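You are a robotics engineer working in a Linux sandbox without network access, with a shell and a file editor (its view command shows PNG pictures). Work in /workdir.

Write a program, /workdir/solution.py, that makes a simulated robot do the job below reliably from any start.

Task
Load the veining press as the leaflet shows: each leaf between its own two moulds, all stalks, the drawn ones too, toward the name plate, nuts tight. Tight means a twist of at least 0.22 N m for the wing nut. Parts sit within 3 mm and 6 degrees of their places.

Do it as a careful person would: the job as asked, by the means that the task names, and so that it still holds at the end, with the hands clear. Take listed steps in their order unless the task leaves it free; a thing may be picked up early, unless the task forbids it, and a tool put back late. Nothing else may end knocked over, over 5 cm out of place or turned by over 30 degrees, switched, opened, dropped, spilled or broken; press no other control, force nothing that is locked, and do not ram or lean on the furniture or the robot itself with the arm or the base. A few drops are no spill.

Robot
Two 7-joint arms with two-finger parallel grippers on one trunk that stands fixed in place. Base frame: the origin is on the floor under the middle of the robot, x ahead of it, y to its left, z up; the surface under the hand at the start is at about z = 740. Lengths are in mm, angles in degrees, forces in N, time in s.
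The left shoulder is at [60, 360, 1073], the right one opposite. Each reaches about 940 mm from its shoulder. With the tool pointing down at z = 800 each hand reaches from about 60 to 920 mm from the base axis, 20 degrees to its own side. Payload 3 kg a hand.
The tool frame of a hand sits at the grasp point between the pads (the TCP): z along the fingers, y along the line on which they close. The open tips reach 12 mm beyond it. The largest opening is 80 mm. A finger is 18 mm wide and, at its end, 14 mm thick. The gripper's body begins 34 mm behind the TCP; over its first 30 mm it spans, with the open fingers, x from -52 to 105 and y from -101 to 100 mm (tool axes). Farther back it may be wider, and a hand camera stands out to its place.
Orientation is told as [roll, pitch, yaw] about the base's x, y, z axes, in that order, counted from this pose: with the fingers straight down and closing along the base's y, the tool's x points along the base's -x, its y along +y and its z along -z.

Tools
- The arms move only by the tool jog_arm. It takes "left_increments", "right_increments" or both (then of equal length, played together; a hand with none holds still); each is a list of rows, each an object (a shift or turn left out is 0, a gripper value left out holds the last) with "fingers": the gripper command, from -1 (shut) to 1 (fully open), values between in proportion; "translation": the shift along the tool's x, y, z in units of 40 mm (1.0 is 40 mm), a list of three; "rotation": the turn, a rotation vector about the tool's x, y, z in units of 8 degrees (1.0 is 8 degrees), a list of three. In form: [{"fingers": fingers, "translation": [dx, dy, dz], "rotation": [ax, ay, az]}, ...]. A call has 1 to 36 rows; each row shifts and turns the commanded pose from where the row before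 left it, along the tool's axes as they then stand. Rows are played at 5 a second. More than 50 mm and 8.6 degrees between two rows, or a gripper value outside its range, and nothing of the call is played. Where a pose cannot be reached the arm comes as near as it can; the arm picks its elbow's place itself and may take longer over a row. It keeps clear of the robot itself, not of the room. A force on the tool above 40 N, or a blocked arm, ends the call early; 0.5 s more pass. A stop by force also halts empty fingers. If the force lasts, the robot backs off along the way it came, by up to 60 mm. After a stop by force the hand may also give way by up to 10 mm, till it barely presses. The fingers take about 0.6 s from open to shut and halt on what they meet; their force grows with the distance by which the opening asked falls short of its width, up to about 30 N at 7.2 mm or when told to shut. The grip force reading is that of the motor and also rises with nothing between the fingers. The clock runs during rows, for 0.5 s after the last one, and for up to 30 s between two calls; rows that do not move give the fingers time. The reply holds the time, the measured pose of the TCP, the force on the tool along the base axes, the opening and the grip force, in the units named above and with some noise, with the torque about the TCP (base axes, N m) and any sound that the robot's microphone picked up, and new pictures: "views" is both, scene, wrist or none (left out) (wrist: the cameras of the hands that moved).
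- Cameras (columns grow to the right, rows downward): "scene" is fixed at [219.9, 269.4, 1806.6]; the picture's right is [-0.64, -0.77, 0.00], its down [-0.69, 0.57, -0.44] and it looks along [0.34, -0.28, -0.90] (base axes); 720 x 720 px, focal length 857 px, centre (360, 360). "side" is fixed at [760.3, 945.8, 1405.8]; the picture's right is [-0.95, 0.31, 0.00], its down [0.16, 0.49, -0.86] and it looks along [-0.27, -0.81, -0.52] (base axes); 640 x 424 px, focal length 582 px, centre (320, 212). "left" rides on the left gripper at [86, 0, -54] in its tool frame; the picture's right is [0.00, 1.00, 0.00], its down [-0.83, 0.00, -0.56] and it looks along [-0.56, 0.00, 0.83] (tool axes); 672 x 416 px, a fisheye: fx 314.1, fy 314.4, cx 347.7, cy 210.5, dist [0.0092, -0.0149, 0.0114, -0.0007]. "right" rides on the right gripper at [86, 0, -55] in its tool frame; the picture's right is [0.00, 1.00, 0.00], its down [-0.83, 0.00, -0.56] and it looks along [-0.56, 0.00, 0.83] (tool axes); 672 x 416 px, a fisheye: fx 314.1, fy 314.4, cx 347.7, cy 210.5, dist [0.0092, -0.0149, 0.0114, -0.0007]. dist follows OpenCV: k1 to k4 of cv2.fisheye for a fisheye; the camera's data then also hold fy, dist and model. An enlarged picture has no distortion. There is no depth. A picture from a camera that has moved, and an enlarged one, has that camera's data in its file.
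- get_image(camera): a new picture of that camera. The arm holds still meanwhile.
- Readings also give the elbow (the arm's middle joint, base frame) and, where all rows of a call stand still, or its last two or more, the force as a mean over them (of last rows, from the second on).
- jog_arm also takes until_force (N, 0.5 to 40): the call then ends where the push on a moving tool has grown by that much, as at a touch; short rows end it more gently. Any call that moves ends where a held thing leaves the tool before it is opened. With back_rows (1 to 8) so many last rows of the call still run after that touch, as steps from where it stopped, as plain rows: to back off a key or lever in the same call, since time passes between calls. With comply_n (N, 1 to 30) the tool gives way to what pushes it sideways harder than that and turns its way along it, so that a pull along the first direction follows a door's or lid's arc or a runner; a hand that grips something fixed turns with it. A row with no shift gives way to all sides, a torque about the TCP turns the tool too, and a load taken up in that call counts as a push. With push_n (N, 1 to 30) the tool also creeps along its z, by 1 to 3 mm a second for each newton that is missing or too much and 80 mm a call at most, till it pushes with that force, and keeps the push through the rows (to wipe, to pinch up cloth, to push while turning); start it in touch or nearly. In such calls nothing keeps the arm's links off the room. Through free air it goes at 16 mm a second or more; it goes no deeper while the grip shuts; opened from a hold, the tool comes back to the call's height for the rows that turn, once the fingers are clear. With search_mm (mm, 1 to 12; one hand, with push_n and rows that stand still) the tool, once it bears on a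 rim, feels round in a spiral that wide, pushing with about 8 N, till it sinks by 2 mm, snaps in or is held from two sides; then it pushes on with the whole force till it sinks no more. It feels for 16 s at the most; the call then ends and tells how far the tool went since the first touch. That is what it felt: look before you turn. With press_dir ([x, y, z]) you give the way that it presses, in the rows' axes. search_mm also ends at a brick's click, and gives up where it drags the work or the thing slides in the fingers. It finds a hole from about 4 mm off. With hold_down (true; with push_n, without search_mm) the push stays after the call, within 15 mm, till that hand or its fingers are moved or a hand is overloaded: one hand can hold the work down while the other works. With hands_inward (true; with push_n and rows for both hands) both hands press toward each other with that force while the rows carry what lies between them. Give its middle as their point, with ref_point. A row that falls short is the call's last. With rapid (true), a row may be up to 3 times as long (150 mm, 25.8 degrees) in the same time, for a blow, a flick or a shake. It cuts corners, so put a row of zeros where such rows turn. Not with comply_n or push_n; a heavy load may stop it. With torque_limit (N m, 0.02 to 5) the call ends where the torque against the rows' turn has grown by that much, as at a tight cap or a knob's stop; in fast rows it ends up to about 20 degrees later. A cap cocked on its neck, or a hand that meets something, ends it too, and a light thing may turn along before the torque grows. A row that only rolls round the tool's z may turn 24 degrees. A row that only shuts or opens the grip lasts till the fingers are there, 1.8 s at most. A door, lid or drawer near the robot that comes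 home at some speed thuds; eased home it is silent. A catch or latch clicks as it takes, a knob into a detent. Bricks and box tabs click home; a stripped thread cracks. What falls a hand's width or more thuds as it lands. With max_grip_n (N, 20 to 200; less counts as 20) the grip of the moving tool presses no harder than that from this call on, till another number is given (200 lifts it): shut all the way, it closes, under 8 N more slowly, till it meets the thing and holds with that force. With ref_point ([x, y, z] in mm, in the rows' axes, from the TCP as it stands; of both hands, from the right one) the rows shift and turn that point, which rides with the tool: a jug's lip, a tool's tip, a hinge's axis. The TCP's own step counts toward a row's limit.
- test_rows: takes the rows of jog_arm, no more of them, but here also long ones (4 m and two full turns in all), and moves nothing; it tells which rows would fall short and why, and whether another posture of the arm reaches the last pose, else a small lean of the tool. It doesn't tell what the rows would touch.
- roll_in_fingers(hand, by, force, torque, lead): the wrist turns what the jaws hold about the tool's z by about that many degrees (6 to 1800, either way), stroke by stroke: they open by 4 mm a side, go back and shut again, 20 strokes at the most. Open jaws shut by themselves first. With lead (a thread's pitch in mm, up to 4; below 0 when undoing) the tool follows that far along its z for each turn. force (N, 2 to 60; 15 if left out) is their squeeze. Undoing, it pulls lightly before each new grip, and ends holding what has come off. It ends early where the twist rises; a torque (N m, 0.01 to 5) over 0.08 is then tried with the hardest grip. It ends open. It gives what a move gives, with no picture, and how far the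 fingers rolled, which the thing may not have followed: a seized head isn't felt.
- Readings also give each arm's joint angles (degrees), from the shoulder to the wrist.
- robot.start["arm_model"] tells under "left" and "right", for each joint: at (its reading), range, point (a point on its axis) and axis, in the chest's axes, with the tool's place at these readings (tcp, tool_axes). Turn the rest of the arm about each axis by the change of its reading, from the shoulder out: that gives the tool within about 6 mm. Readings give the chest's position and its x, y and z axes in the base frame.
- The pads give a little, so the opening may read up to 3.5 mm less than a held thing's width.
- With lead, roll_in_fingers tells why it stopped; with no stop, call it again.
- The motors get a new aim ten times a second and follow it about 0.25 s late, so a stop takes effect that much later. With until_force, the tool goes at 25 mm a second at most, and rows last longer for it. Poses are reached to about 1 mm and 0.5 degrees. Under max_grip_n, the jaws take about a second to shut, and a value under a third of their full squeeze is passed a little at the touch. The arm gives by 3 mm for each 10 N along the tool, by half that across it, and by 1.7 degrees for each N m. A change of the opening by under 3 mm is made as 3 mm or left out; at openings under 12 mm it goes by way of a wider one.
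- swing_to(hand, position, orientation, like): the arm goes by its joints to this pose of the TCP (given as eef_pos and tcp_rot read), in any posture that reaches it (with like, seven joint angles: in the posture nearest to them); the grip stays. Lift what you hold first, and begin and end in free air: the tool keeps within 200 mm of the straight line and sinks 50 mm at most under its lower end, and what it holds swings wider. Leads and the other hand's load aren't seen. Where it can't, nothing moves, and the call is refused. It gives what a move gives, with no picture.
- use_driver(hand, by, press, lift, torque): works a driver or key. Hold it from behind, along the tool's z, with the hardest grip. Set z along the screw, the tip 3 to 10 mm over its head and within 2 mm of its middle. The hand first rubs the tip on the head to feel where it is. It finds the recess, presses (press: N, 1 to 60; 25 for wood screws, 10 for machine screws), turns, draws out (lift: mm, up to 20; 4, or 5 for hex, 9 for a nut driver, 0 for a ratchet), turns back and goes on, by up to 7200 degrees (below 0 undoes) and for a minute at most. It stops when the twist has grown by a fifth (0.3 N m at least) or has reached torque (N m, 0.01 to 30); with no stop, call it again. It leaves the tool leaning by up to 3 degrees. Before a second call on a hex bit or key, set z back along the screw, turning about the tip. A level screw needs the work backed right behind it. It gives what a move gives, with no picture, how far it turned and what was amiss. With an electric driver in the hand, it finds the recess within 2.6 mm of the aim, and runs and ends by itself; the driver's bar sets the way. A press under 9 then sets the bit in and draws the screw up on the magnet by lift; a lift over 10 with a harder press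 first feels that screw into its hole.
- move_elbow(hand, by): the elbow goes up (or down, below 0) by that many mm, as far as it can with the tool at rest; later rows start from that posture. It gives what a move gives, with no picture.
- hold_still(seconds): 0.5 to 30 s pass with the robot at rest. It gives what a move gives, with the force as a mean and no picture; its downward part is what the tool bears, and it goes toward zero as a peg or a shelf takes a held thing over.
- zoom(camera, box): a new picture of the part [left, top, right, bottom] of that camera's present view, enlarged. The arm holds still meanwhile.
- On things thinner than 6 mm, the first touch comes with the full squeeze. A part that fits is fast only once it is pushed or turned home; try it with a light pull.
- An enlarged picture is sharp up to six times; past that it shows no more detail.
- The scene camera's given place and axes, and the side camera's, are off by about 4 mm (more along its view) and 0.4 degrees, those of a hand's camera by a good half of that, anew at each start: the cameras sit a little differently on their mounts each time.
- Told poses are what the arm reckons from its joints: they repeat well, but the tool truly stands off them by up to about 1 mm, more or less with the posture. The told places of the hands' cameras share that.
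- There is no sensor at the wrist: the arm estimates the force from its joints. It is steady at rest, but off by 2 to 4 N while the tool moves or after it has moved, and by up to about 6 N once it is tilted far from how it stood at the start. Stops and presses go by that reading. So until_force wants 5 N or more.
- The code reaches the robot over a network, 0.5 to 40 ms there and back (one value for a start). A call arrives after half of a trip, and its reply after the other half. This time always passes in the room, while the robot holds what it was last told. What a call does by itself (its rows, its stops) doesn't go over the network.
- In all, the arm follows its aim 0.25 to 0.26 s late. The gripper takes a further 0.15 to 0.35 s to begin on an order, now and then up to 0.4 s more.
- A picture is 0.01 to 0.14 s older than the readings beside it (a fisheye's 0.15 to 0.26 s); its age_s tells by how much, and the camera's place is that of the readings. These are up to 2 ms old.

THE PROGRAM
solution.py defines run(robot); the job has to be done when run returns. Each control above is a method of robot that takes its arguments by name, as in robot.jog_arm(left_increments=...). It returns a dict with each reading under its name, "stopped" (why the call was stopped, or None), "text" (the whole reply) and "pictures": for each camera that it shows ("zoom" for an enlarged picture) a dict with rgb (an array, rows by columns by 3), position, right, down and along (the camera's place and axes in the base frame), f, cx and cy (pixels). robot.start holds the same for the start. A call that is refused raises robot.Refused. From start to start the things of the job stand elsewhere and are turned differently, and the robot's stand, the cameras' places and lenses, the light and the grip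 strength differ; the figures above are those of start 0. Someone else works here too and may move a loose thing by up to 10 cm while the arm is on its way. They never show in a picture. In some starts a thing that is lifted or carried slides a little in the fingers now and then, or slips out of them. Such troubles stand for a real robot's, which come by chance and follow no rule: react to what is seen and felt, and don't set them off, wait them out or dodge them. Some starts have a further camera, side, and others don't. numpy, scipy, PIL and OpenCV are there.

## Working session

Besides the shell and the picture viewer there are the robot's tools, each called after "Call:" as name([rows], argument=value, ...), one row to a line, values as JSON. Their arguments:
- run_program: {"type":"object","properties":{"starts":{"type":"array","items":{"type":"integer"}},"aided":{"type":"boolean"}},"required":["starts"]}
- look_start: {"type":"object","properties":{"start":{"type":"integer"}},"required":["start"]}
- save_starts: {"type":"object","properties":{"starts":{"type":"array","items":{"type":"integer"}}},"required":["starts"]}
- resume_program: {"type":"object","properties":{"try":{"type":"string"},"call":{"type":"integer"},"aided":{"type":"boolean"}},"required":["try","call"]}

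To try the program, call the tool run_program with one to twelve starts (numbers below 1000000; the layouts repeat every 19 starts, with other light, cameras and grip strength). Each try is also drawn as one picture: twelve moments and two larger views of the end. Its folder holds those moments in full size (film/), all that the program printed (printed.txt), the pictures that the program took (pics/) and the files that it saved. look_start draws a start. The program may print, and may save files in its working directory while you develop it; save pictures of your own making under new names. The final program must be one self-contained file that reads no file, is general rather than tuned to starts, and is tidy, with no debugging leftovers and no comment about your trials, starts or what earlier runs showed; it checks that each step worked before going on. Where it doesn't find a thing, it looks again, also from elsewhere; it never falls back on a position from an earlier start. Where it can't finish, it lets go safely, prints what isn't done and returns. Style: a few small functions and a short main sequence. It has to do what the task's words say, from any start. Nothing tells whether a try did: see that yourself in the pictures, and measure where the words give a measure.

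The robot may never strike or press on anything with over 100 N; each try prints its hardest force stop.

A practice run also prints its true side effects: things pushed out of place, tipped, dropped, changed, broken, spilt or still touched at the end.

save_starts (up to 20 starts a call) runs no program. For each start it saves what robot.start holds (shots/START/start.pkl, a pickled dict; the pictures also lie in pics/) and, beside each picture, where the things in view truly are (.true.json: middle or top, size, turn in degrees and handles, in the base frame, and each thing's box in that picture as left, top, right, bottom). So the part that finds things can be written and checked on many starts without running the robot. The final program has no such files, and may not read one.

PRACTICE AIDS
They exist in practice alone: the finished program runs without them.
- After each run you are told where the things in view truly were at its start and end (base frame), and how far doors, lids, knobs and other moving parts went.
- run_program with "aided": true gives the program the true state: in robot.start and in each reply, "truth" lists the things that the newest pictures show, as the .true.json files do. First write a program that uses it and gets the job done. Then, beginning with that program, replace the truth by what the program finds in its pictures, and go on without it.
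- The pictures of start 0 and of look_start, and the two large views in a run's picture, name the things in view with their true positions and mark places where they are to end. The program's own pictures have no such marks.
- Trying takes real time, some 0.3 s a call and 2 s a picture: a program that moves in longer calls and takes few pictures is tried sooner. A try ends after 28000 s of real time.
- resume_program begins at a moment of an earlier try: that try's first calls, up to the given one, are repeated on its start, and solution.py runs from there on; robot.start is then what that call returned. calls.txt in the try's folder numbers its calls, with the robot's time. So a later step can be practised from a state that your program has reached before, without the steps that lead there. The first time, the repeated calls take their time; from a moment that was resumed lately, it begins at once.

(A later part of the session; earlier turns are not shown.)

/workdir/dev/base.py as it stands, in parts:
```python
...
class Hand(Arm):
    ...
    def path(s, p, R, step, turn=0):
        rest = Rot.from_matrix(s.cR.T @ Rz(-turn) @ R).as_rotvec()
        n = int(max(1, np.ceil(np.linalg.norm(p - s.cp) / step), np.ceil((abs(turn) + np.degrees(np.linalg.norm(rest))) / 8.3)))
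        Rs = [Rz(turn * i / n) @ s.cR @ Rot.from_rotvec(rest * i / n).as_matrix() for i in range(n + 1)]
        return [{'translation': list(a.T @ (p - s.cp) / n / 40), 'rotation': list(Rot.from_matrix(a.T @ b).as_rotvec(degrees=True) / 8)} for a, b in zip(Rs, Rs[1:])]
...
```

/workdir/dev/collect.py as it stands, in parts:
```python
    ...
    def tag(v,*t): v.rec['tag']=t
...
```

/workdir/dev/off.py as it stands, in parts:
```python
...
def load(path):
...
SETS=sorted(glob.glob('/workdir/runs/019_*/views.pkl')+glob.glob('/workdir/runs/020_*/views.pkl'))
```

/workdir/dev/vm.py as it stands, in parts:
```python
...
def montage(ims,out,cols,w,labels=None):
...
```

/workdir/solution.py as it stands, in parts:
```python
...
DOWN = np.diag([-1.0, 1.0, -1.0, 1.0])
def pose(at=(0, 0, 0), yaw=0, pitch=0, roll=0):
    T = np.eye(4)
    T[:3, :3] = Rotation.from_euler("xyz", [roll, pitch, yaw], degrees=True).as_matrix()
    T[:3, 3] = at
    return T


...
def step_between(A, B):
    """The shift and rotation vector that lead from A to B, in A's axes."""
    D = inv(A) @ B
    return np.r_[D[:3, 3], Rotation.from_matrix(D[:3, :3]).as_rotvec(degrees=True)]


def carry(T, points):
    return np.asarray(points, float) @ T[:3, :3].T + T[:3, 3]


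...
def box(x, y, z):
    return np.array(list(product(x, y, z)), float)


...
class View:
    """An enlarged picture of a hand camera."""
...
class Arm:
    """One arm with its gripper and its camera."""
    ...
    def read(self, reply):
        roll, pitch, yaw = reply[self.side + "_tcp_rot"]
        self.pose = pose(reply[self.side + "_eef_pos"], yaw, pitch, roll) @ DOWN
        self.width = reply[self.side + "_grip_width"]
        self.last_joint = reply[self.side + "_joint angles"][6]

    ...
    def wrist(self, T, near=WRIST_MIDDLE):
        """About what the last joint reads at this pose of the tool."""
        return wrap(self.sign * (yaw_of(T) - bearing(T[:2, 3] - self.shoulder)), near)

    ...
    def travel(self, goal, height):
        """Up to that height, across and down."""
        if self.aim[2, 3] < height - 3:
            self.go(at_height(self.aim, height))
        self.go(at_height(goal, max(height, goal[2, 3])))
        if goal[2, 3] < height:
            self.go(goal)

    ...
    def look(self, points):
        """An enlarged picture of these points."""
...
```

```bash
cd /workdir; cat src/d_see.py src/e_arm.py dev/collect.py dev/off.py dev/vm.py dev/t_cal.py dev/lay.py
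```

```text
# ---------------------------------------------------------------- measuring by edges

def hull_of(pixels):
    return cv2.convexHull(pixels.astype(np.float32), returnPoints=False)[:, 0]


def covered(pixels, corners, margin):
    """Which pixels lie in the convex hull of the corners, grown by the margin."""
    a = corners[hull_of(corners)]
    side = np.roll(a, -1, 0) - a
    outward = side[:, ::-1] * [1, -1] / (norm(side, axis=1, keepdims=True) + 1e-9)
    return (pixels @ outward.T - (a * outward).sum(1)).max(1) < margin


def outline(view, part, T, blockers):
    """Points on the part's visible edges and the edges' directions, in the part's frame."""
    seen = [view.project(carry(T, solid)) for solid in part.solids]
    hiding = [view.project(solid) for solid in view.fingers + blockers]
    loops = [(solid[hull_of(s)], [o for o in seen if o is not s]) for solid, s in zip(part.solids, seen)]
    spacing = np.ptp(part.corners, axis=0).max() / 60
    found = []
    for loop, others in loops + [(rim, []) for rim in part.rims]:
        sides = zip(loop, np.roll(loop, -1, 0) - loop)
        edge = np.array([[*(a + side * (k + 0.5) / count), *(side / norm(side))] for a, side in sides
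                         for count in [int(norm(side) / spacing) + 1] for k in range(count)])
        pixels = view.project(carry(T, edge[:, :3]))
        keep = covered(pixels, box((0, view.image.shape[1]), (0, view.image.shape[0]), (0,))[:, :2], -6)
        for corners in others + hiding:
            keep &= ~covered(pixels, corners, 4)
        found.append(edge[keep])
    return np.hsplit(np.vstack(found), 2)


def match_edges(view, part, T, reach, blockers):
    """For each point of the outline the strongest edge within reach: where, across what, how strong."""
    points, along = outline(view, part, T, blockers)
    if len(points) < 12:
        raise Trouble(f"the {part.name} is out of view")
    pixels = view.project(carry(T, points))
    tangent = view.project(carry(T, points + 0.1 * along)) - pixels
    across = tangent[:, ::-1] * [1, -1] / (norm(tangent, axis=1, keepdims=True) + 1e-9)
    scale = view.focal / carry(inv(view.camera) @ T, points)[:, 2:]
    offsets = np.linspace(-reach, reach, 41)
    probes = pixels[:, None] + (across * scale)[:, None] * offsets[:, None]
    contrast = np.nan_to_num(norm(view.sample(probes + across[:, None]) - view.sample(probes - across[:, None]), axis=2))
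    weighed = (np.minimum(contrast, 0.25) + 0.2 * contrast) * np.exp(-0.5 * (offsets / reach) ** 2)
    best, row = weighed.argmax(1), np.arange(len(points))
    near = abs(offsets - offsets[best, None]) * scale < 3
    weight = (contrast * near) ** 4 + 1e-12 * near
    shift = (weight * offsets).sum(1) / weight.sum(1)
    return points, pixels + across * scale * shift[:, None], across / scale, contrast[row, best]


def misses(view, T, matches):
    points, pixels, across, _ = matches
    return ((view.project(carry(T, points)) - pixels) * across).sum(1)


def fit(views, part, guess, slack, reaches=(5, 3, 1.5, 0.8), blockers=()):
    """Moves the model onto the pictures' edges; returns its pose and the share of its outline that fits."""
    x = np.zeros(6)
    for reach in reaches:
        found = [match_edges(view, part, guess @ nudge(x), reach, list(blockers)) for view in views]
        strong = np.concatenate([m[3] for m in found]) > EDGE

        def residuals(x):
            T = guess @ nudge(x)
            return np.concatenate([misses(view, T, m) for view, m in zip(views, found)])

        x = least_squares(lambda x: np.r_[residuals(x)[strong] / reach, 0.5 * x / slack], x,
                          loss="cauchy", f_scale=0.25, max_nfev=15).x
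    return guess @ nudge(x), np.mean(strong & (abs(residuals(x)) < 0.45))


# ---------------------------------------------------------------- arms

class Arm:
    """One arm with its gripper and its camera."""

    def __init__(self, robot, side):
        self.robot, self.side, self.sign = robot, side, 1 if side == "left" else -1
        self.shoulder = np.array(robot.start["arm_model"][side]["point"][0][:2])
        self.read(robot.start)
        self.aim = self.pose
        self.lens = robot.start["pictures"][side]
        self.mount = inv(self.pose) @ camera_pose(self.lens)
        self.mount_error, self.table_colour = np.eye(4), np.zeros(3)

    def read(self, reply):
        roll, pitch, yaw = reply[self.side + "_tcp_rot"]
        self.pose = pose(reply[self.side + "_eef_pos"], yaw, pitch, roll) @ DOWN
        self.width = reply[self.side + "_grip_width"]
        self.last_joint = reply[self.side + "_joint angles"][6]

    def distance(self, T):
        return norm(T[:2, 3] - self.shoulder)

    def wrist(self, T, near=WRIST_MIDDLE):
        """About what the last joint reads at this pose of the tool."""
        return wrap(self.sign * (yaw_of(T) - bearing(T[:2, 3] - self.shoulder)), near)

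    def rows(self, start, goal, wrist, step, turn_step):
        """Rows of a straight move, turning the way that keeps the last joint in its range."""
        swing = wrap(bearing(goal[:2, 3] - self.shoulder) - bearing(start[:2, 3] - self.shoulder))
        turn = self.sign * (self.wrist(goal) - self.wrist(start, wrist)) + swing
        if abs(wrap(turn)) < 10 and norm(goal[:2, 3] - start[:2, 3]) < 30:
            turn = wrap(turn)
        lean = step_between(pose(yaw=turn) @ start, goal) * [0, 0, 0, 1, 1, 1]
        shift = goal[:3, 3] - start[:3, 3]
        count = int(max(norm(shift) / step, (abs(turn) + norm(lean)) / turn_step)) + 1
        path = []
        for part in np.linspace(0, 1, count + 1):
            path.append(pose(yaw=part * turn) @ start @ nudge(part * lean))
            path[-1][:3, 3] = start[:3, 3] + part * shift
        steps = [step_between(a, b) for a, b in zip(path, path[1:])]
        return [{"translation": list(s[:3] / 40), "rotation": list(s[3:] / 8)} for s in steps]

    def jog(self, rows, **options):
        """Plays the rows; returns why they were stopped, if they were."""
        for first in range(0, len(rows), 36):
            reply = self.robot.jog_arm(**{self.side + "_increments": rows[first:first + 36]}, **options)
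            self.read(reply)
            if reply["stopped"]:
                self.aim = self.pose
                return reply["stopped"]

    def go(self, goal, step=40, until_force=None):
        """A straight move; with until_force it ends at a touch and says so."""
        rows = self.rows(self.aim, goal, self.last_joint, step, 8)
        if until_force:
            stopped = self.jog(rows, until_force=until_force)
        else:
            stopped = self.jog(rows + [{}])
            if stopped:
                raise Trouble(f"the {self.side} arm was {stopped}")
        if not stopped:
            miss = step_between(goal, self.pose)
            self.aim = goal @ nudge(miss * np.where(abs(miss) > [1.2] * 3 + [0.6] * 3, 1, 0.5))
        return bool(stopped)

    def travel(self, goal, height):
        """Up to that height, across and down."""
        if self.aim[2, 3] < height - 3:
            self.go(at_height(self.aim, height))
        self.go(at_height(goal, max(height, goal[2, 3])))
        if goal[2, 3] < height:
            self.go(goal)

    def reaches(self, *goals):
        rows, start, wrist = [], self.aim, self.last_joint
        for goal in goals:
            rows += self.rows(start, goal, wrist, 200, 50)
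            start, wrist = goal, self.wrist(goal)
        return "in reach" in self.robot.test_rows(**{self.side + "_increments": rows})["text"]

    def grip(self, opening):
        self.jog([{"fingers": min(opening, 80) / 40 - 1}, {}])

    def look(self, points):
        """An enlarged picture of these points."""
        v = carry(inv(self.pose @ self.mount @ self.mount_error), points)
        off_axis = norm(v[:, :2], axis=1, keepdims=True) + 1e-9
        pixels = self.lens["f"] * np.arctan2(off_axis, v[:, 2:]) * v[:, :2] / off_axis
        pixels += [self.lens["cx"], self.lens["cy"]]
        size = np.array(self.lens["rgb"].shape[1::-1])
        low, high = np.clip(pixels.min(0) - 8, 0, size - 40), np.clip(pixels.max(0) + 8, 40, size)
        reply = self.robot.zoom(camera=self.side, box=[int(n) for n in (*low, *high)])
        return View(self, reply["pictures"]["zoom"])

WRIST_MIDDLE=-45
def fingers(w): return [np.vstack([box((-9,9),(s*w/2,s*(w/2+14)),(12,)),box((-11,11),(s*w/2,s*(w/2+26)),(-34,))]) for s in (-1,1)]
#SPLIT
import pickle
LOG=[]
_init=View.__init__
def init(self,arm,pic):
    _init(self,arm,pic); p=dict(pic); p['rgb']=cv2.imencode('.png',pic['rgb'])[1]
    self.rec=dict(pic=p,side=arm.side,pose=arm.pose,width=arm.width); LOG.append(self.rec)
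View.__init__=init
def run(robot):
    L,R=Arm(robot,'left'),Arm(robot,'right'); T={}
    z=robot.zoom
    def zoom(**k):
        d=z(**k)
        for t in d['truth']: T[t['name'],t['centre'][1]//100 if t['name'] in('washer','wing nut','nut board') else 0]=t
        return d
    class P:
        def __getattr__(s,n): return zoom if n=='zoom' else getattr(robot,n)
    L.robot=R.robot=P()
    def tag(v,*t): v.rec['tag']=t
    home={L:pose((380,480,1050))@DOWN,R:pose((380,-330,1050))@DOWN}
    for a,y in ((L,330),(R,-30)):
        for x in (600,370):
            a.travel(pose((x,y,1135))@DOWN,885)
            tag(a.look(box((x-100,x+340),(y-320,y+320),(740,))),'survey')
        a.travel(home[a],885)
    b=T['veining press base',0]; B=pose((*b['centre'][:2],740),b['yaw'])
    for a in (L,R):
        m=min((B@pose(yaw=k) for k in (0,180)),key=lambda M:abs(a.wrist(M@DOWN)+45))
        for yaw,pitch,roll,off,h in ((90,0,0,(-45,0),160),(0,0,0,(0,70),240),(0,-25,0,(-60,0),190),(0,20,0,(60,0),160),(0,0,25,(0,-50),165),(-90,0,0,(-45,0),160)):
            a.travel(m@pose(yaw=yaw)@pose((*off,h),0,pitch,roll)@DOWN,885)
            tag(a.look(carry(B,np.vstack([box((-100,100),(-60,60),(0,)),box((-62,62),(-10,10),(100,))]))),'cal')
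        mine=[t for t in T.values() if not any(k in t['name'] for k in ('base','pick','board')) and t['centre'][1]>-300 and (t['centre'][1]>60)==(a is L)]
        for t in mine:
            c=np.array(t['centre']); r=max(t['size'])/2+20
            pts=carry(pose(c,t['yaw']),box(*[(-s/2-18,s/2+18) for s in t['size'][:2]],(0,)))
            if t['name']=='wing nut':
                for yaw in (-55,0,55):
                    a.travel(pose((*c[:2],840),yaw)@pose((-35,0,0))@DOWN,840); tag(a.look(c+box((-30,30),(-30,30),(-10,12))),'nut',t)
                a.go(at_height(a.aim,900))
            else:
                d=c[:2]-a.shoulder; p=a.shoulder+d*min(1,740/norm(d))
                a.travel(pose((*p,900))@DOWN,885); tag(a.look(pts),'close',t)
        a.travel(home[a],885)
    pickle.dump(dict(views=LOG,truth=list(T.values())),open('views.pkl','wb'))
import sys,pickle,glob,types,time
sys.path.insert(0,'/workdir/dev')
import numpy as np
from vm import montage
np.set_printoptions(precision=2,suppress=True,linewidth=170)
import os
for f in sorted(glob.glob('/workdir/src/[a-d]*.py')): exec(compile(open(f).read(),f,'exec'))
EDGE=globals().get('EDGE',.05)
def load(path):
    D=pickle.load(open(path,'rb')); arms={s:types.SimpleNamespace(side=s,mount_error=np.eye(4),table_colour=np.zeros(3)) for s in('left','right')}; V=[]
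    for r in D['views']:
        a=arms[r['side']]; a.pose,a.width=r['pose'],r['width']; p=dict(r['pic']); p['rgb']=cv2.imdecode(p['rgb'],1)
        v=View(a,p); v.rgb=p['rgb']; v.tag=r.get('tag',('',)); v.tool=r['pose']; v.rec=r; V.append(v)
    for a in arms.values():
        S=[v for v in V if v.arm is a and v.tag[0]=='survey']
        if S: a.table_colour=np.nanmedian(np.concatenate([v.sample(v.project(grid(np.arange(350,760,5),v.tool[1,3]+np.arange(-220,220,5),740))).reshape(-1,3) for v in S]),0)
    return V,D.get('truth'),arms
def tpose(t):
    if 'leaf' in t['name']: return pose(t['centre'],t['yaw'])@pose((0,20,0))
    return pose((*t['centre'][:2],t['foot_top_z'][0]),t['yaw'])
def overlay(v,part,T,blockers=()):
    im=v.rgb.copy()
    try:
        m=match_edges(v,part,T,.8,list(blockers)); r=misses(v,T,m)
        for q,ok in zip(v.project(carry(T,m[0])),(abs(r)<.45)&(m[3]>EDGE)): cv2.circle(im,tuple(int(x*8) for x in q),12,(0,255,0) if ok else (255,0,0),-1,cv2.LINE_AA,3)
    except Trouble: pass
    return im
SETS=sorted(glob.glob('/workdir/runs/019_*/views.pkl')+glob.glob('/workdir/runs/020_*/views.pkl'))
import sys,pickle,cv2,numpy as np
def montage(ims,out,cols,w,labels=None):
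    rows=(len(ims)+cols-1)//cols; hs=[int(w*i.shape[0]/i.shape[1]) for i in ims]; h=max(hs)
    M=np.zeros((h*rows,w*cols,3),np.uint8)
    for k,i in enumerate(ims):
        i=cv2.resize(np.clip(i,0,255).astype(np.uint8),(w,hs[k]),interpolation=cv2.INTER_AREA)
        if i.ndim==2: i=np.dstack([i]*3)
        if labels: cv2.putText(i,str(labels[k]),(2,12),0,.42,(255,0,255),1,cv2.LINE_AA)
        M[h*(k//cols):h*(k//cols)+hs[k],w*(k%cols):w*(k%cols+1)]=i
    cv2.imwrite(out,M[...,::-1])
if __name__=='__main__':
    V=pickle.load(open(sys.argv[1],'rb'))['views']; idx=eval(sys.argv[2])
    montage([cv2.imdecode(V[i]['pic']['rgb'],1) for i in idx],'/tmp/a.png',int(sys.argv[3]),int(sys.argv[4]),list(idx))
from off import *
out={}
for path in SETS:
    V,truth,arms=load(path); b=[t for t in truth if 'base' in t['name']][0]; B0=tpose(b)
    for side,a in arms.items():
        vs=[v for v in V if v.arm is a and v.tag[0]=='cal']; t0=time.time()
        Ts=[fit([v],BASE,B0,np.array([20,20,5,1,1,5]),(10,6,3,1.5)) for v in vs]
        x=np.zeros(12); P=[T for T,q in Ts]
        for reach in (1.5,1,.8):
            found=[match_edges(v,BASE,T,reach,[]) for v,T in zip(vs,P)]
            def res(x):
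                a.mount_error=nudge(x[:6]); return np.concatenate([misses(v,B0@nudge(x[6:]),m)[m[3]>EDGE] for v,m in zip(vs,found)])
            x=least_squares(res,x,loss='soft_l1',f_scale=.2).x; r=res(x); P=[B0@nudge(x[6:])]*len(vs)
        out[path,side]=x[:6]
        print(path[18:29],side[0],np.array([q for T,q in Ts]),'cal',x[:6],'base',x[6:],'med %.2f in %.2f t %.1f'%(np.median(abs(r)),np.mean(abs(r)<.45),time.time()-t0))
    if path==SETS[0]: montage([overlay(v,BASE,P[0]) for v in vs],'/tmp/a.png',3,600)
pickle.dump(out,open('/workdir/dev/cal2.pkl','wb'))
import json,glob,pickle,numpy as np
def things(s):
    T={}
    for f in sorted(glob.glob(f'shots/{s}/pics/*.true.json')):
        d=json.load(open(f))
        for t in (d if isinstance(d,list) else d['things']):
            T[t['name'],tuple(t['centre'])]=t
    return list(T.values())
```

```bash
cd /workdir; ls runs; cat runs/020_start21/calls.txt | head -40; python -c "
import sys; sys.path.insert(0,'dev')
from off import *
V,truth,arms=load(SETS[1])
for t in truth: print(t)
for i,v in enumerate(V): print(i,v.arm.side,v.tag[0],v.tag[1]['name'] if len(v.tag)>1 else '',v.rgb.shape,round(v.focal),{k:v.rec['pic'][k] for k in v.rec['pic'] if k in('age_s',)})
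print(V[0].rec['pic'].keys())
montage([v.rgb for v in V],'/tmp/a.png',8,240,list(range(len(V))))
"
```

```text
002_start0
003_start0
003_start1
003_start17
003_start3
003_start7
003_start9
004_start0
005_start0
005_start11
005_start5
006_start0
007_start0
008_start0
009_start0
010_start0
011_start0
012_start0
013_start0
014_start0
015_start0
016_start0
017_start0
018_start0
019_start20
020_start21
020_start22
020_start25
020_start26
020_start27
020_start28
020_start30
020_start32
020_start33
020_start34
020_start36
020_start38
1 1.6 s jog_arm
2 1.6 s zoom
3 3.5 s jog_arm
4 3.5 s zoom
5 5.3 s jog_arm
6 7.0 s jog_arm
7 7.1 s zoom
8 9.0 s jog_arm
9 9.0 s zoom
10 11.4 s jog_arm
11 14.3 s jog_arm
12 14.3 s zoom
13 17.5 s jog_arm
14 17.5 s zoom
15 19.1 s jog_arm
16 19.1 s zoom
17 21.0 s jog_arm
18 21.1 s zoom
19 22.6 s jog_arm
20 22.6 s zoom
21 26.4 s jog_arm
22 26.4 s zoom
23 29.8 s jog_arm
24 29.8 s zoom
25 31.4 s jog_arm
26 31.4 s zoom
27 32.9 s jog_arm
28 32.9 s zoom
29 35.1 s jog_arm
30 35.1 s zoom
31 37.6 s jog_arm
32 37.6 s zoom
33 38.8 s jog_arm
34 38.8 s zoom
35 41.1 s jog_arm
36 41.1 s zoom
37 43.3 s jog_arm
38 43.3 s zoom
39 45.4 s jog_arm
40 45.5 s zoom
{'name': 'veining press base', 'centre': [500.0, 162.0, 789.0], 'size': [170.0, 90.0, 98.0], 'yaw': -6.0, 'tilt': 0, 'foot_top_z': [740.0, 838.0]}
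{'name': 'blue lower mould', 'centre': [641.0, 365.0, 745.0], 'size': [138.0, 56.0, 10.0], 'yaw': -89.0, 'tilt': 0, 'foot_top_z': [740.0, 750.0]}
{'name': 'wired rose leaf', 'centre': [773.0, 54.0, 755.0], 'size': [33.0, 84.0, 5.0], 'yaw': -86.0, 'tilt': 0, 'foot_top_z': [752.0, 757.0]}
{'name': 'blue upper mould', 'centre': [778.0, -69.0, 745.0], 'size': [138.0, 56.0, 10.0], 'yaw': -84.0, 'tilt': 0, 'foot_top_z': [740.0, 750.0]}
{'name': 'yellow lower mould', 'centre': [782.0, 357.0, 745.0], 'size': [138.0, 56.0, 10.0], 'yaw': -81.0, 'tilt': 0, 'foot_top_z': [740.0, 750.0]}
{'name': 'wired round leaf', 'centre': [764.0, 202.0, 755.0], 'size': [44.0, 84.0, 5.0], 'yaw': -86.0, 'tilt': 0, 'foot_top_z': [752.0, 757.0]}
{'name': 'yellow upper mould', 'centre': [527.0, -26.0, 745.0], 'size': [138.0, 56.0, 10.0], 'yaw': -101.0, 'tilt': 0, 'foot_top_z': [740.0, 750.0]}
{'name': 'red lower mould', 'centre': [547.0, 317.0, 745.0], 'size': [138.0, 56.0, 10.0], 'yaw': -85.0, 'tilt': 0, 'foot_top_z': [740.0, 750.0]}
{'name': 'wired willow leaf', 'centre': [768.0, 128.0, 755.0], 'size': [17.0, 84.0, 5.0], 'yaw': -86.0, 'tilt': 0, 'foot_top_z': [752.0, 757.0]}
{'name': 'red upper mould', 'centre': [649.0, -65.0, 745.0], 'size': [138.0, 56.0, 10.0], 'yaw': -103.0, 'tilt': 0, 'foot_top_z': [740.0, 750.0]}
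{'name': 'press bar', 'centre': [684.0, 129.0, 746.0], 'size': [138.0, 32.0, 12.0], 'yaw': -90.0, 'tilt': 0, 'foot_top_z': [740.0, 752.0]}
{'name': 'washer', 'centre': [867.0, 343.0, 757.0], 'size': [22.0, 22.0, 2.0], 'yaw': -91.0, 'tilt': 0, 'foot_top_z': [756.0, 758.0]}
{'name': 'washer', 'centre': [856.0, -46.0, 757.0], 'size': [22.0, 22.0, 2.0], 'yaw': -86.0, 'tilt': 0, 'foot_top_z': [756.0, 758.0]}
{'name': 'wing nut', 'centre': [842.0, 282.0, 750.0], 'size': [40.0, 16.0, 22.0], 'yaw': -96.0, 'tilt': 151, 'foot_top_z': [737.0, 764.0]}
{'name': 'wing nut', 'centre': [861.0, -107.0, 759.0], 'size': [40.0, 16.0, 22.0], 'yaw': -86.0, 'tilt': 0, 'foot_top_z': [748.0, 770.0]}
{'name': 'red rose pick', 'centre': [777.0, -377.0, 769.0], 'size': [39.0, 42.0, 41.0], 'yaw': -90.0, 'tilt': 0, 'foot_top_z': [748.0, 789.0]}
{'name': 'cork block', 'centre': [786.0, 129.0, 747.0], 'size': [215.0, 46.0, 14.0], 'yaw': -86.0, 'tilt': 0, 'foot_top_z': [740.0, 754.0]}
{'name': 'nut board', 'centre': [866.0, 307.0, 748.0], 'size': [120.0, 36.0, 16.0], 'yaw': -91.0, 'tilt': 0, 'foot_top_z': [740.0, 756.0]}
{'name': 'nut board', 'centre': [859.0, -82.0, 748.0], 'size': [120.0, 36.0, 16.0], 'yaw': -86.0, 'tilt': 0, 'foot_top_z': [740.0, 756.0]}
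0 left survey  (672, 672, 3) 359 {'age_s': 0.175}
1 left survey  (672, 672, 3) 358 {'age_s': 0.181}
2 right survey  (672, 672, 3) 358 {'age_s': 0.2}
3 right survey  (672, 672, 3) 358 {'age_s': 0.206}
4 left cal  (672, 672, 3) 678 {'age_s': 0.175}
5 left cal  (672, 672, 3) 708 {'age_s': 0.183}
6 left cal  (672, 672, 3) 699 {'age_s': 0.165}
7 left cal  (672, 672, 3) 659 {'age_s': 0.171}
8 left cal  (672, 672, 3) 586 {'age_s': 0.186}
9 left cal  (672, 672, 3) 678 {'age_s': 0.161}
10 left close blue lower mould (672, 672, 3) 697 {'age_s': 0.179}
11 left close yellow lower mould (672, 672, 3) 693 {'age_s': 0.161}
12 left close wired round leaf (672, 672, 3) 1067 {'age_s': 0.166}
13 left close red lower mould (672, 672, 3) 694 {'age_s': 0.173}
14 left close wired willow leaf (672, 672, 3) 1112 {'age_s': 0.173}
15 left close press bar (672, 672, 3) 719 {'age_s': 0.177}
16 left close washer (672, 672, 3) 2209 {'age_s': 0.167}
17 left nut wing nut (672, 672, 3) 1248 {'age_s': 0.173}
18 left nut wing nut (672, 672, 3) 1536 {'age_s': 0.18}
19 left nut wing nut (672, 672, 3) 1248 {'age_s': 0.186}
20 left close cork block (672, 672, 3) 523 {'age_s': 0.19}
21 right cal  (672, 672, 3) 678 {'age_s': 0.176}
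22 right cal  (672, 672, 3) 711 {'age_s': 0.184}
23 right cal  (672, 672, 3) 702 {'age_s': 0.199}
24 right cal  (672, 672, 3) 661 {'age_s': 0.195}
25 right cal  (672, 672, 3) 581 {'age_s': 0.191}
26 right cal  (672, 672, 3) 679 {'age_s': 0.176}
27 right close wired rose leaf (672, 672, 3) 1469 {'age_s': 0.193}
28 right close blue upper mould (672, 672, 3) 764 {'age_s': 0.182}
29 right close yellow upper mould (672, 672, 3) 684 {'age_s': 0.188}
30 right close red upper mould (672, 672, 3) 670 {'age_s': 0.203}
31 right close washer (672, 672, 3) 2321 {'age_s': 0.185}
32 right nut wing nut (672, 672, 3) 1318 {'age_s': 0.184}
33 right nut wing nut (672, 672, 3) 1482 {'age_s': 0.19}
34 right nut wing nut (672, 672, 3) 1228 {'age_s': 0.185}
dict_keys(['position', 'right', 'down', 'along', 'f', 'cx', 'cy', 'age_s', 'rgb'])
```

View /workdir/start0/pics/000_scene.png

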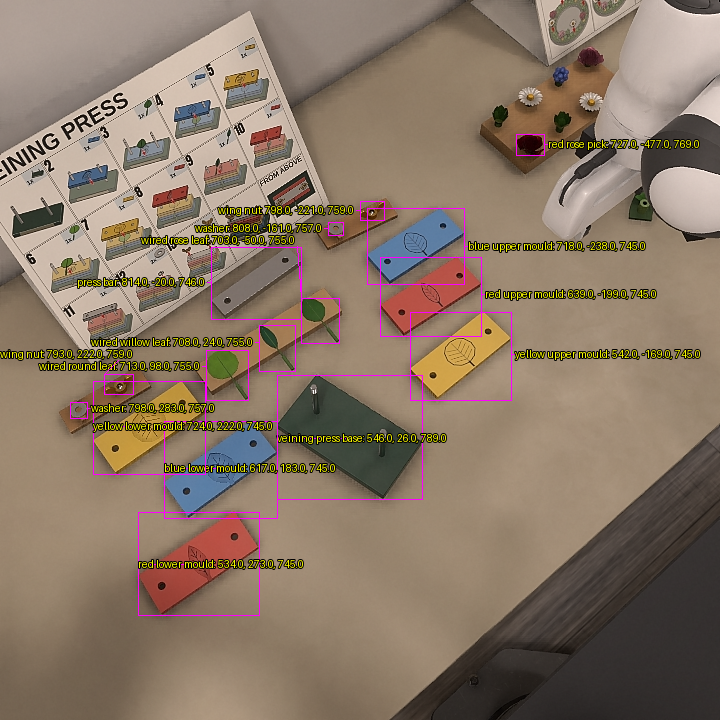

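View /tmp/a.png

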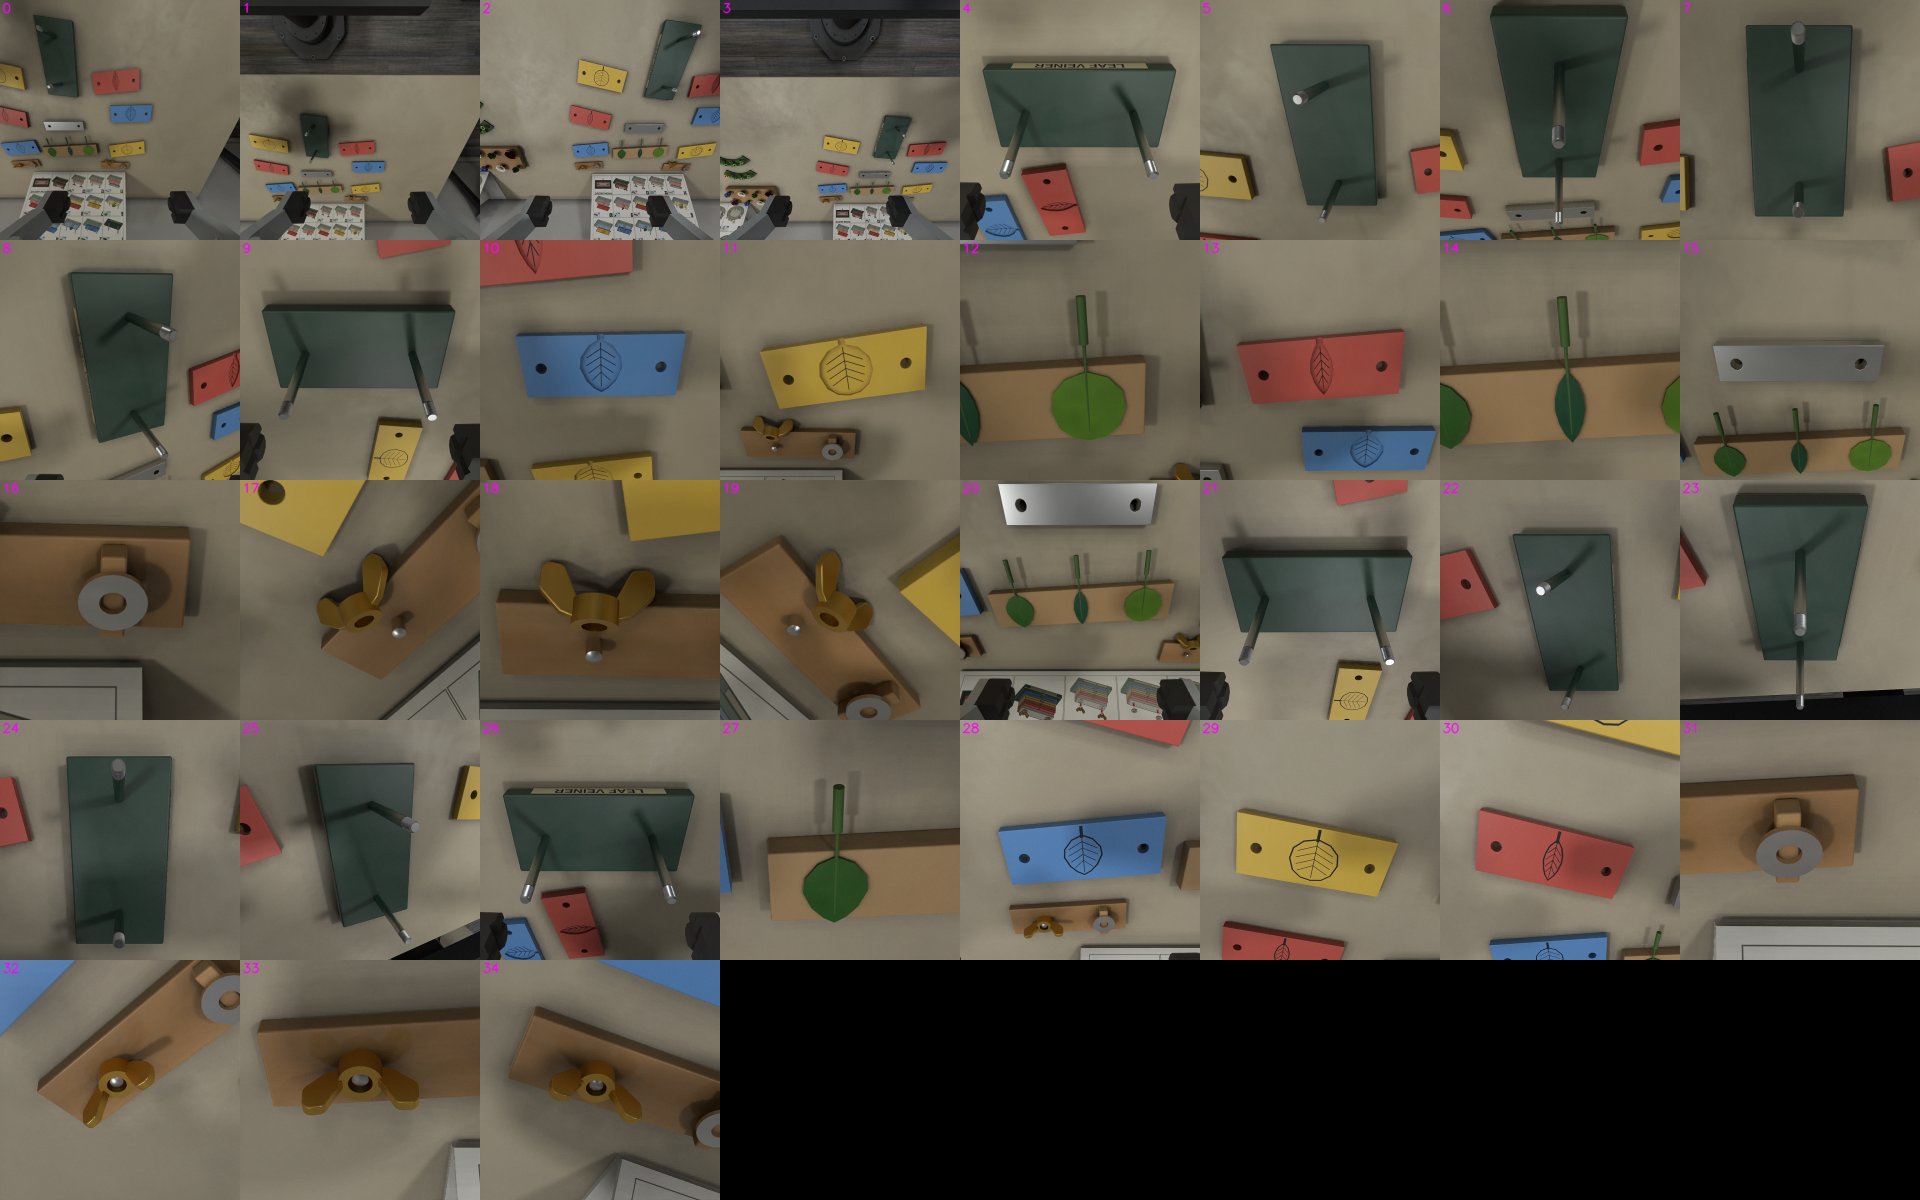

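```bash
cd /workdir; cat > dev/collect2.py <<'EOF'
EDGE=.05
import pickle
LOG=[]
_init=View.__init__
def init(self,arm,pic):
    _init(self,arm,pic); p=dict(pic); p['rgb']=cv2.imencode('.png',pic['rgb'])[1]
    self.rec=dict(pic=p,side=arm.side,pose=arm.pose,width=arm.width); LOG.append(self.rec)
View.__init__=init
def run(robot):
    L,R=Arm(robot,'left'),Arm(robot,'right'); T={t['name']:t for t in robot.start['truth']}
    def tag(v,*t): v.rec['tag']=t
    home={L:pose((380,480,1050))@DOWN,R:pose((380,-330,1050))@DOWN}
    R.travel(home[R],885)
    b=T['veining press base']; B=pose((*b['centre'][:2],740),b['yaw'])
    for a in (L,R):
        m=min((B@pose(yaw=k) for k in (0,180)),key=lambda M:abs(a.wrist(M@DOWN)+45))
        for yaw,pitch,roll,off,h in ((90,0,0,(-45,0),160),(0,0,0,(0,70),240),(0,-25,0,(-60,0),190),(0,20,0,(60,0),160),(0,0,25,(0,-50),165),(-90,0,0,(-45,0),160),(-90,0,0,(0,0),160),(-90,0,0,(0,0),260),(0,0,0,(0,90),145),(0,0,0,(0,-90),145),(90,0,0,(0,0),160)):
            a.travel(m@pose(yaw=yaw)@pose((*off,h),0,pitch,roll)@DOWN,885)
            pts=carry(B,np.vstack([box((-100,100),(-60,60),(0,)),box((-62,62),(-10,10),(100,))]))
            v=a.look(pts); tag(v,'quick'); p0=a.pose
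            a.read(robot.hold_still(seconds=1)); p1=a.pose; a.pose=p0
            w=a.look(pts); tag(w,'cal'); a.pose=p1
            sh=cv2.phaseCorrelate(v.image.mean(2),w.image.mean(2),cv2.createHanningWindow((672,672),cv2.CV_32F))[0]
            print(a.side[0],np.round(step_between(p0,p1),2),np.round(step_between(v.told,w.told),2),np.round(sh,2))
        a.travel(home[a],885)
    pickle.dump(dict(views=LOG,truth=list(T.values())),open('views.pkl','wb'))
EOF
cat src/[a-e]*.py dev/collect2.py > solution.py
```

```text
(no output)
```

Call:
run_program(starts=[21,22], aided=true)

```text
start 21: the program ran to its end; ended at 104 s after 91 calls; force stops 0; side effects: none; picture: runs/021_start21/film.png
truly, at the start (base frame, mm): veining press base middle [500.0, 162.0, 789.0], turned -6.0 degrees; blue lower mould middle [641.0, 365.0, 745.0], turned -89.0 degrees; wired rose leaf middle [773.0, 54.0, 755.0], turned -86.0 degrees; blue upper mould middle [778.0, -69.0, 745.0], turned -84.0 degrees; yellow lower mould middle [782.0, 357.0, 745.0], turned -81.0 degrees; wired round leaf middle [764.0, 202.0, 755.0], turned -86.0 degrees; yellow upper mould middle [527.0, -26.0, 745.0], turned -101.0 degrees; red lower mould middle [547.0, 317.0, 745.0], turned -85.0 degrees; wired willow leaf middle [768.0, 128.0, 755.0], turned -86.0 degrees; red upper mould middle [649.0, -65.0, 745.0], turned -103.0 degrees; press bar middle [684.0, 129.0, 746.0], turned -90.0 degrees; washer middle [867.0, 343.0, 757.0], turned -91.0 degrees; washer middle [856.0, -46.0, 757.0], turned -86.0 degrees; wing nut middle [842.0, 282.0, 750.0], turned -96.0 degrees; wing nut middle [861.0, -107.0, 759.0], turned -86.0 degrees; cork block middle [786.0, 129.0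, 747.0], turned -86.0 degrees
truly, at the end (base frame, mm): veining press base middle [500.0, 162.0, 789.0], turned -6.0 degrees; blue lower mould middle [641.0, 365.0, 745.0], turned -89.0 degrees; wired rose leaf middle [773.0, 54.0, 755.0], turned -86.0 degrees; blue upper mould middle [778.0, -69.0, 745.0], turned -84.0 degrees; yellow lower mould middle [782.0, 357.0, 745.0], turned -81.0 degrees; wired round leaf middle [764.0, 202.0, 755.0], turned -86.0 degrees; yellow upper mould middle [527.0, -26.0, 745.0], turned -101.0 degrees; red lower mould middle [547.0, 317.0, 745.0], turned -85.0 degrees; wired willow leaf middle [768.0, 128.0, 755.0], turned -86.0 degrees; red upper mould middle [649.0, -65.0, 745.0], turned -103.0 degrees; press bar middle [684.0, 129.0, 746.0], turned -90.0 degrees; washer middle [867.0, 343.0, 757.0], turned -91.0 degrees; washer middle [856.0, -46.0, 757.0], turned -86.0 degrees; wing nut middle [842.0, 282.0, 750.0], turned -96.0 degrees; wing nut middle [861.0, -107.0, 759.0], turned -86.0 degrees; wreath arc middle [605.0, -495.0, 751.0], turned 0.0 degrees
l [-0.21 -0.08 -0.1   0.    0.1   0.1 ] [ 0.02  0.22  0.03  0.03 -0.03  0.05] [1.22 0.46]
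l [-0.12 -0.19  0.   -0.   -0.   -0.1 ] [-0.3  -0.03  0.1  -0.    0.05 -0.04] [ 0.86 -0.82]
l [-0.31  0.14  0.25 -0.    0.1  -0.  ] [ 0.24  0.19  0.32  0.08 -0.01  0.03] [-0.17  0.12]
l [ 0.19 -0.11 -0.25  0.03 -0.2  -0.1 ] [ 0.09 -0.06 -0.22 -0.11  0.01 -0.01] [-0.54  0.44]
l [ 0.1  -0.01 -0.    0.1   0.    0.  ] [ 0.08  0.1  -0.15  0.08 -0.06 -0.03] [1.76 1.43]
l [-0.01 -0.1   0.    0.    0.1  -0.1 ] [-0.2   0.02  0.01  0.02  0.06 -0.04] [0.01 0.73]
l [ 0.2  -0.02  0.   -0.    0.    0.  ] [-0.02 -0.11 -0.19 -0.02 -0.    0.02] [0.21 0.25]
l [ 0.01  0.1   0.5   0.1   0.   -0.  ] [ 0.1  -0.23  0.33  0.   -0.02 -0.02] [0.54 0.6 ]
l [ 0.04  0.4   0.7  -0.1   0.    0.1 ] [ 0.19 -0.77  0.93  0.   -0.04  0.07] [-0.2   2.51]
l [-0.15  0.52 -0.2  -0.    0.   -0.  ] [ 0.52  0.18 -0.   -0.03 -0.03 -0.03] [1.23 0.6 ]
l [ 0.31  0.07 -0.2  -0.   -0.    0.1 ] [ 0.17 -0.15 -0.34 -0.01 -0.08  0.1 ] [0.71 1.28]
r [-0.1   0.01 -0.2   0.    0.    0.1 ] [ 0.22  0.26 -0.07  0.04 -0.04  0.1 ] [2.   2.62]
r [-0.01 -0.1   0.2   0.   -0.   -0.1 ] [-0.2  -0.04  0.1  -0.01  0.07 -0.05] [ 0.3  -0.41]
r [ 0.12 -0.34 -0.61  0.1   0.1  -0.  ] [-0.31  0.48 -0.37  0.11 -0.07 -0.03] [-0.56  5.06]
r [ 0.12 -0.02  0.26 -0.   -0.1   0.  ] [-0.12 -0.23  0.15 -0.07  0.04 -0.01] [ 1.81 -3.09]
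r [-0.01 -0.05 -0.13  0.    0.09  0.04] [-0.04  0.3  -0.22  0.04 -0.02 -0.  ] [0.75 0.42]
r [ 0.01  0.1   0.1  -0.    0.1  -0.1 ] [ 0.    0.   -0.    0.03  0.06 -0.05] [-2.51 -0.18]
r [ 0.09 -0.11 -0.2  -0.   -0.    0.  ] [-0.01 -0.08 -0.06 -0.04 -0.   -0.01] [-1.14 -0.4 ]
r [-0.01 -0.1   0.4  -0.    0.    0.  ] [-0.1  -0.16  0.25  0.02 -0.   -0.  ] [1.27 0.46]
r [-0.22 -0.18 -0.   -0.1   0.    0.  ] [ 0.01  0.03  0.14 -0.02 -0.03  0.07] [0.36 1.76]
r [-0.09  0.11  0.1   0.1   0.    0.  ] [ 0.21  0.01  0.13 -0.02 -0.01 -0.02] [-1.37  1.99]
r [ 0.38 -0.24  0.1  -0.   -0.    0.  ] [-0.14 -0.38 -0.14  0.   -0.06  0.03] [-0.41 -0.86]

start 22: the program ran to its end; ended at 101 s after 91 calls; force stops 0; side effects: none; picture: runs/021_start22/film.png
truly, at the start (base frame, mm): veining press base middle [511.0, 146.0, 789.0], turned 117.0 degrees; blue lower mould middle [627.0, 342.0, 745.0], turned -74.0 degrees; wired rose leaf middle [675.0, 42.0, 755.0], turned -81.0 degrees; blue upper mould middle [728.0, -106.0, 745.0], turned -87.0 degrees; yellow lower mould middle [746.0, 350.0, 745.0], turned -84.0 degrees; wired round leaf middle [653.0, 188.0, 755.0], turned -81.0 degrees; yellow upper mould middle [514.0, -91.0, 745.0], turned -69.0 degrees; red lower mould middle [492.0, 355.0, 745.0], turned -74.0 degrees; wired willow leaf middle [664.0, 115.0, 755.0], turned -81.0 degrees; red upper mould middle [634.0, -83.0, 745.0], turned -91.0 degrees; press bar middle [811.0, 174.0, 746.0], turned -93.0 degrees; washer middle [816.0, 366.0, 757.0], turned -90.0 degrees; washer middle [816.0, -34.0, 757.0], turned -90.0 degrees; wing nut middle [816.0, 305.0, 759.0], turned -90.0 degrees; wing nut middle [803.0, -93.0, 754.0], turned 44.0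 degrees; red rose pick middle [727.0, -377.0, 769.0], turned -90.0 degrees
truly, at the end (base frame, mm): veining press base middle [511.0, 146.0, 789.0], turned 117.0 degrees; blue lower mould middle [627.0, 342.0, 745.0], turned -74.0 degrees; wired rose leaf middle [675.0, 42.0, 755.0], turned -81.0 degrees; blue upper mould middle [728.0, -106.0, 745.0], turned -87.0 degrees; yellow lower mould middle [746.0, 350.0, 745.0], turned -84.0 degrees; wired round leaf middle [653.0, 188.0, 755.0], turned -81.0 degrees; yellow upper mould middle [514.0, -91.0, 745.0], turned -69.0 degrees; red lower mould middle [492.0, 355.0, 745.0], turned -74.0 degrees; wired willow leaf middle [664.0, 115.0, 755.0], turned -81.0 degrees; red upper mould middle [634.0, -83.0, 745.0], turned -91.0 degrees; press bar middle [811.0, 174.0, 746.0], turned -93.0 degrees; washer middle [816.0, 366.0, 757.0], turned -90.0 degrees; washer middle [816.0, -34.0, 757.0], turned -90.0 degrees; wing nut middle [816.0, 305.0, 759.0], turned -90.0 degrees; wing nut middle [803.0, -93.0, 754.0], turned 44.0 degrees; wreath arc middle [555.0, -495.0, 751.0], turned 0.0 degrees
l [-0.28  0.76  0.1   0.1   0.1  -0.  ] [ 0.49  0.17 -0.01  0.01 -0.05 -0.  ] [-0.36 -0.3 ]
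l [-0.04 -0.13 -0.1   0.   -0.   -0.1 ] [-0.13  0.04  0.02 -0.    0.06 -0.06] [0.67 0.12]
l [-0.28  0.18  0.13  0.1   0.1   0.  ] [ 0.36  0.18  0.1   0.05 -0.05 -0.01] [1.25 1.1 ]
l [ 0.24  0.   -0.02  0.   -0.1  -0.  ] [ 0.   -0.22 -0.05 -0.1  -0.01  0.  ] [ 0.8  -0.57]
l [0.   0.   0.   0.1  0.09 0.04] [ 0.13  0.15 -0.22  0.06 -0.06  0.01] [1.47 1.4 ]
l [ 0.   0.   0.  -0.  -0.  -0.1] [-0.13  0.09 -0.06  0.02  0.07 -0.05] [0.32 0.6 ]
l [ 0.27 -0.09  0.3   0.1  -0.1  -0.  ] [-0.13 -0.26  0.06 -0.05 -0.02 -0.01] [0.47 0.36]
l [ 0.  -0.   0.3  0.1 -0.  -0. ] [-0.   -0.11  0.17 -0.01 -0.01 -0.  ] [0.31 0.67]
l [-0.04 -0.13 -0.3  -0.    0.    0.1 ] [-0.    0.11 -0.17 -0.01 -0.03  0.07] [0.62 1.58]
l [ 0.04  0.36  0.   -0.    0.1  -0.  ] [ 0.4   0.08  0.05  0.   -0.03  0.01] [0.92 0.04]
l [-0.49  0.09 -0.1  -0.    0.1   0.  ] [ 0.09  0.46  0.2   0.13 -0.01  0.01] [ 0.32 -0.21]
r [-0.31 -0.27  0.    0.1   0.1   0.1 ] [-0.09  0.15  0.1   0.03 -0.06  0.06] [0.18 0.68]
r [ 0.09 -0.18  0.1  -0.    0.   -0.1 ] [-0.09 -0.09  0.06  0.01  0.04 -0.05] [ 1.22 -0.49]
r [-0.57  0.17  0.05 -0.    0.1  -0.  ] [ 0.09  0.4   0.08  0.04 -0.01 -0.01] [-0.55  2.55]
r [ 0.38 -0.13  0.14  0.   -0.1  -0.  ] [-0.13 -0.39 -0.1  -0.07  0.   -0.01] [ 0.39 -5.36]
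r [-0.15  0.13  0.38 -0.    0.09  0.04] [ 0.13 -0.09  0.39  0.07  0.01  0.03] [ 0.71 -0.58]
r [-0.09  0.4   0.1  -0.   -0.   -0.1 ] [ 0.05 -0.19  0.11  0.04  0.05 -0.07] [-0.24 -0.27]
r [ 0.04  0.13 -0.2  -0.1  -0.1   0.  ] [ 0.04 -0.02 -0.13 -0.04  0.    0.02] [1.27 0.67]
r [-0.05  0.09  0.4  -0.   -0.    0.  ] [ 0.13 -0.21  0.22  0.01 -0.    0.01] [-0.44  1.17]
r [ 0.  -0.  -0.1 -0.   0.   0. ] [ 0.09  0.04  0.02 -0.   -0.02  0.06] [0.81 1.36]
r [-0.27  0.09 -0.3   0.1  -0.    0.  ] [ 0.13  0.26 -0.06 -0.01 -0.04 -0.03] [0.6 1.7]
r [ 0.05 -0.09  0.2  -0.   -0.    0.1 ] [ 0.13 -0.09  0.06 -0.03 -0.04  0.06] [0.83 0.4 ]
```

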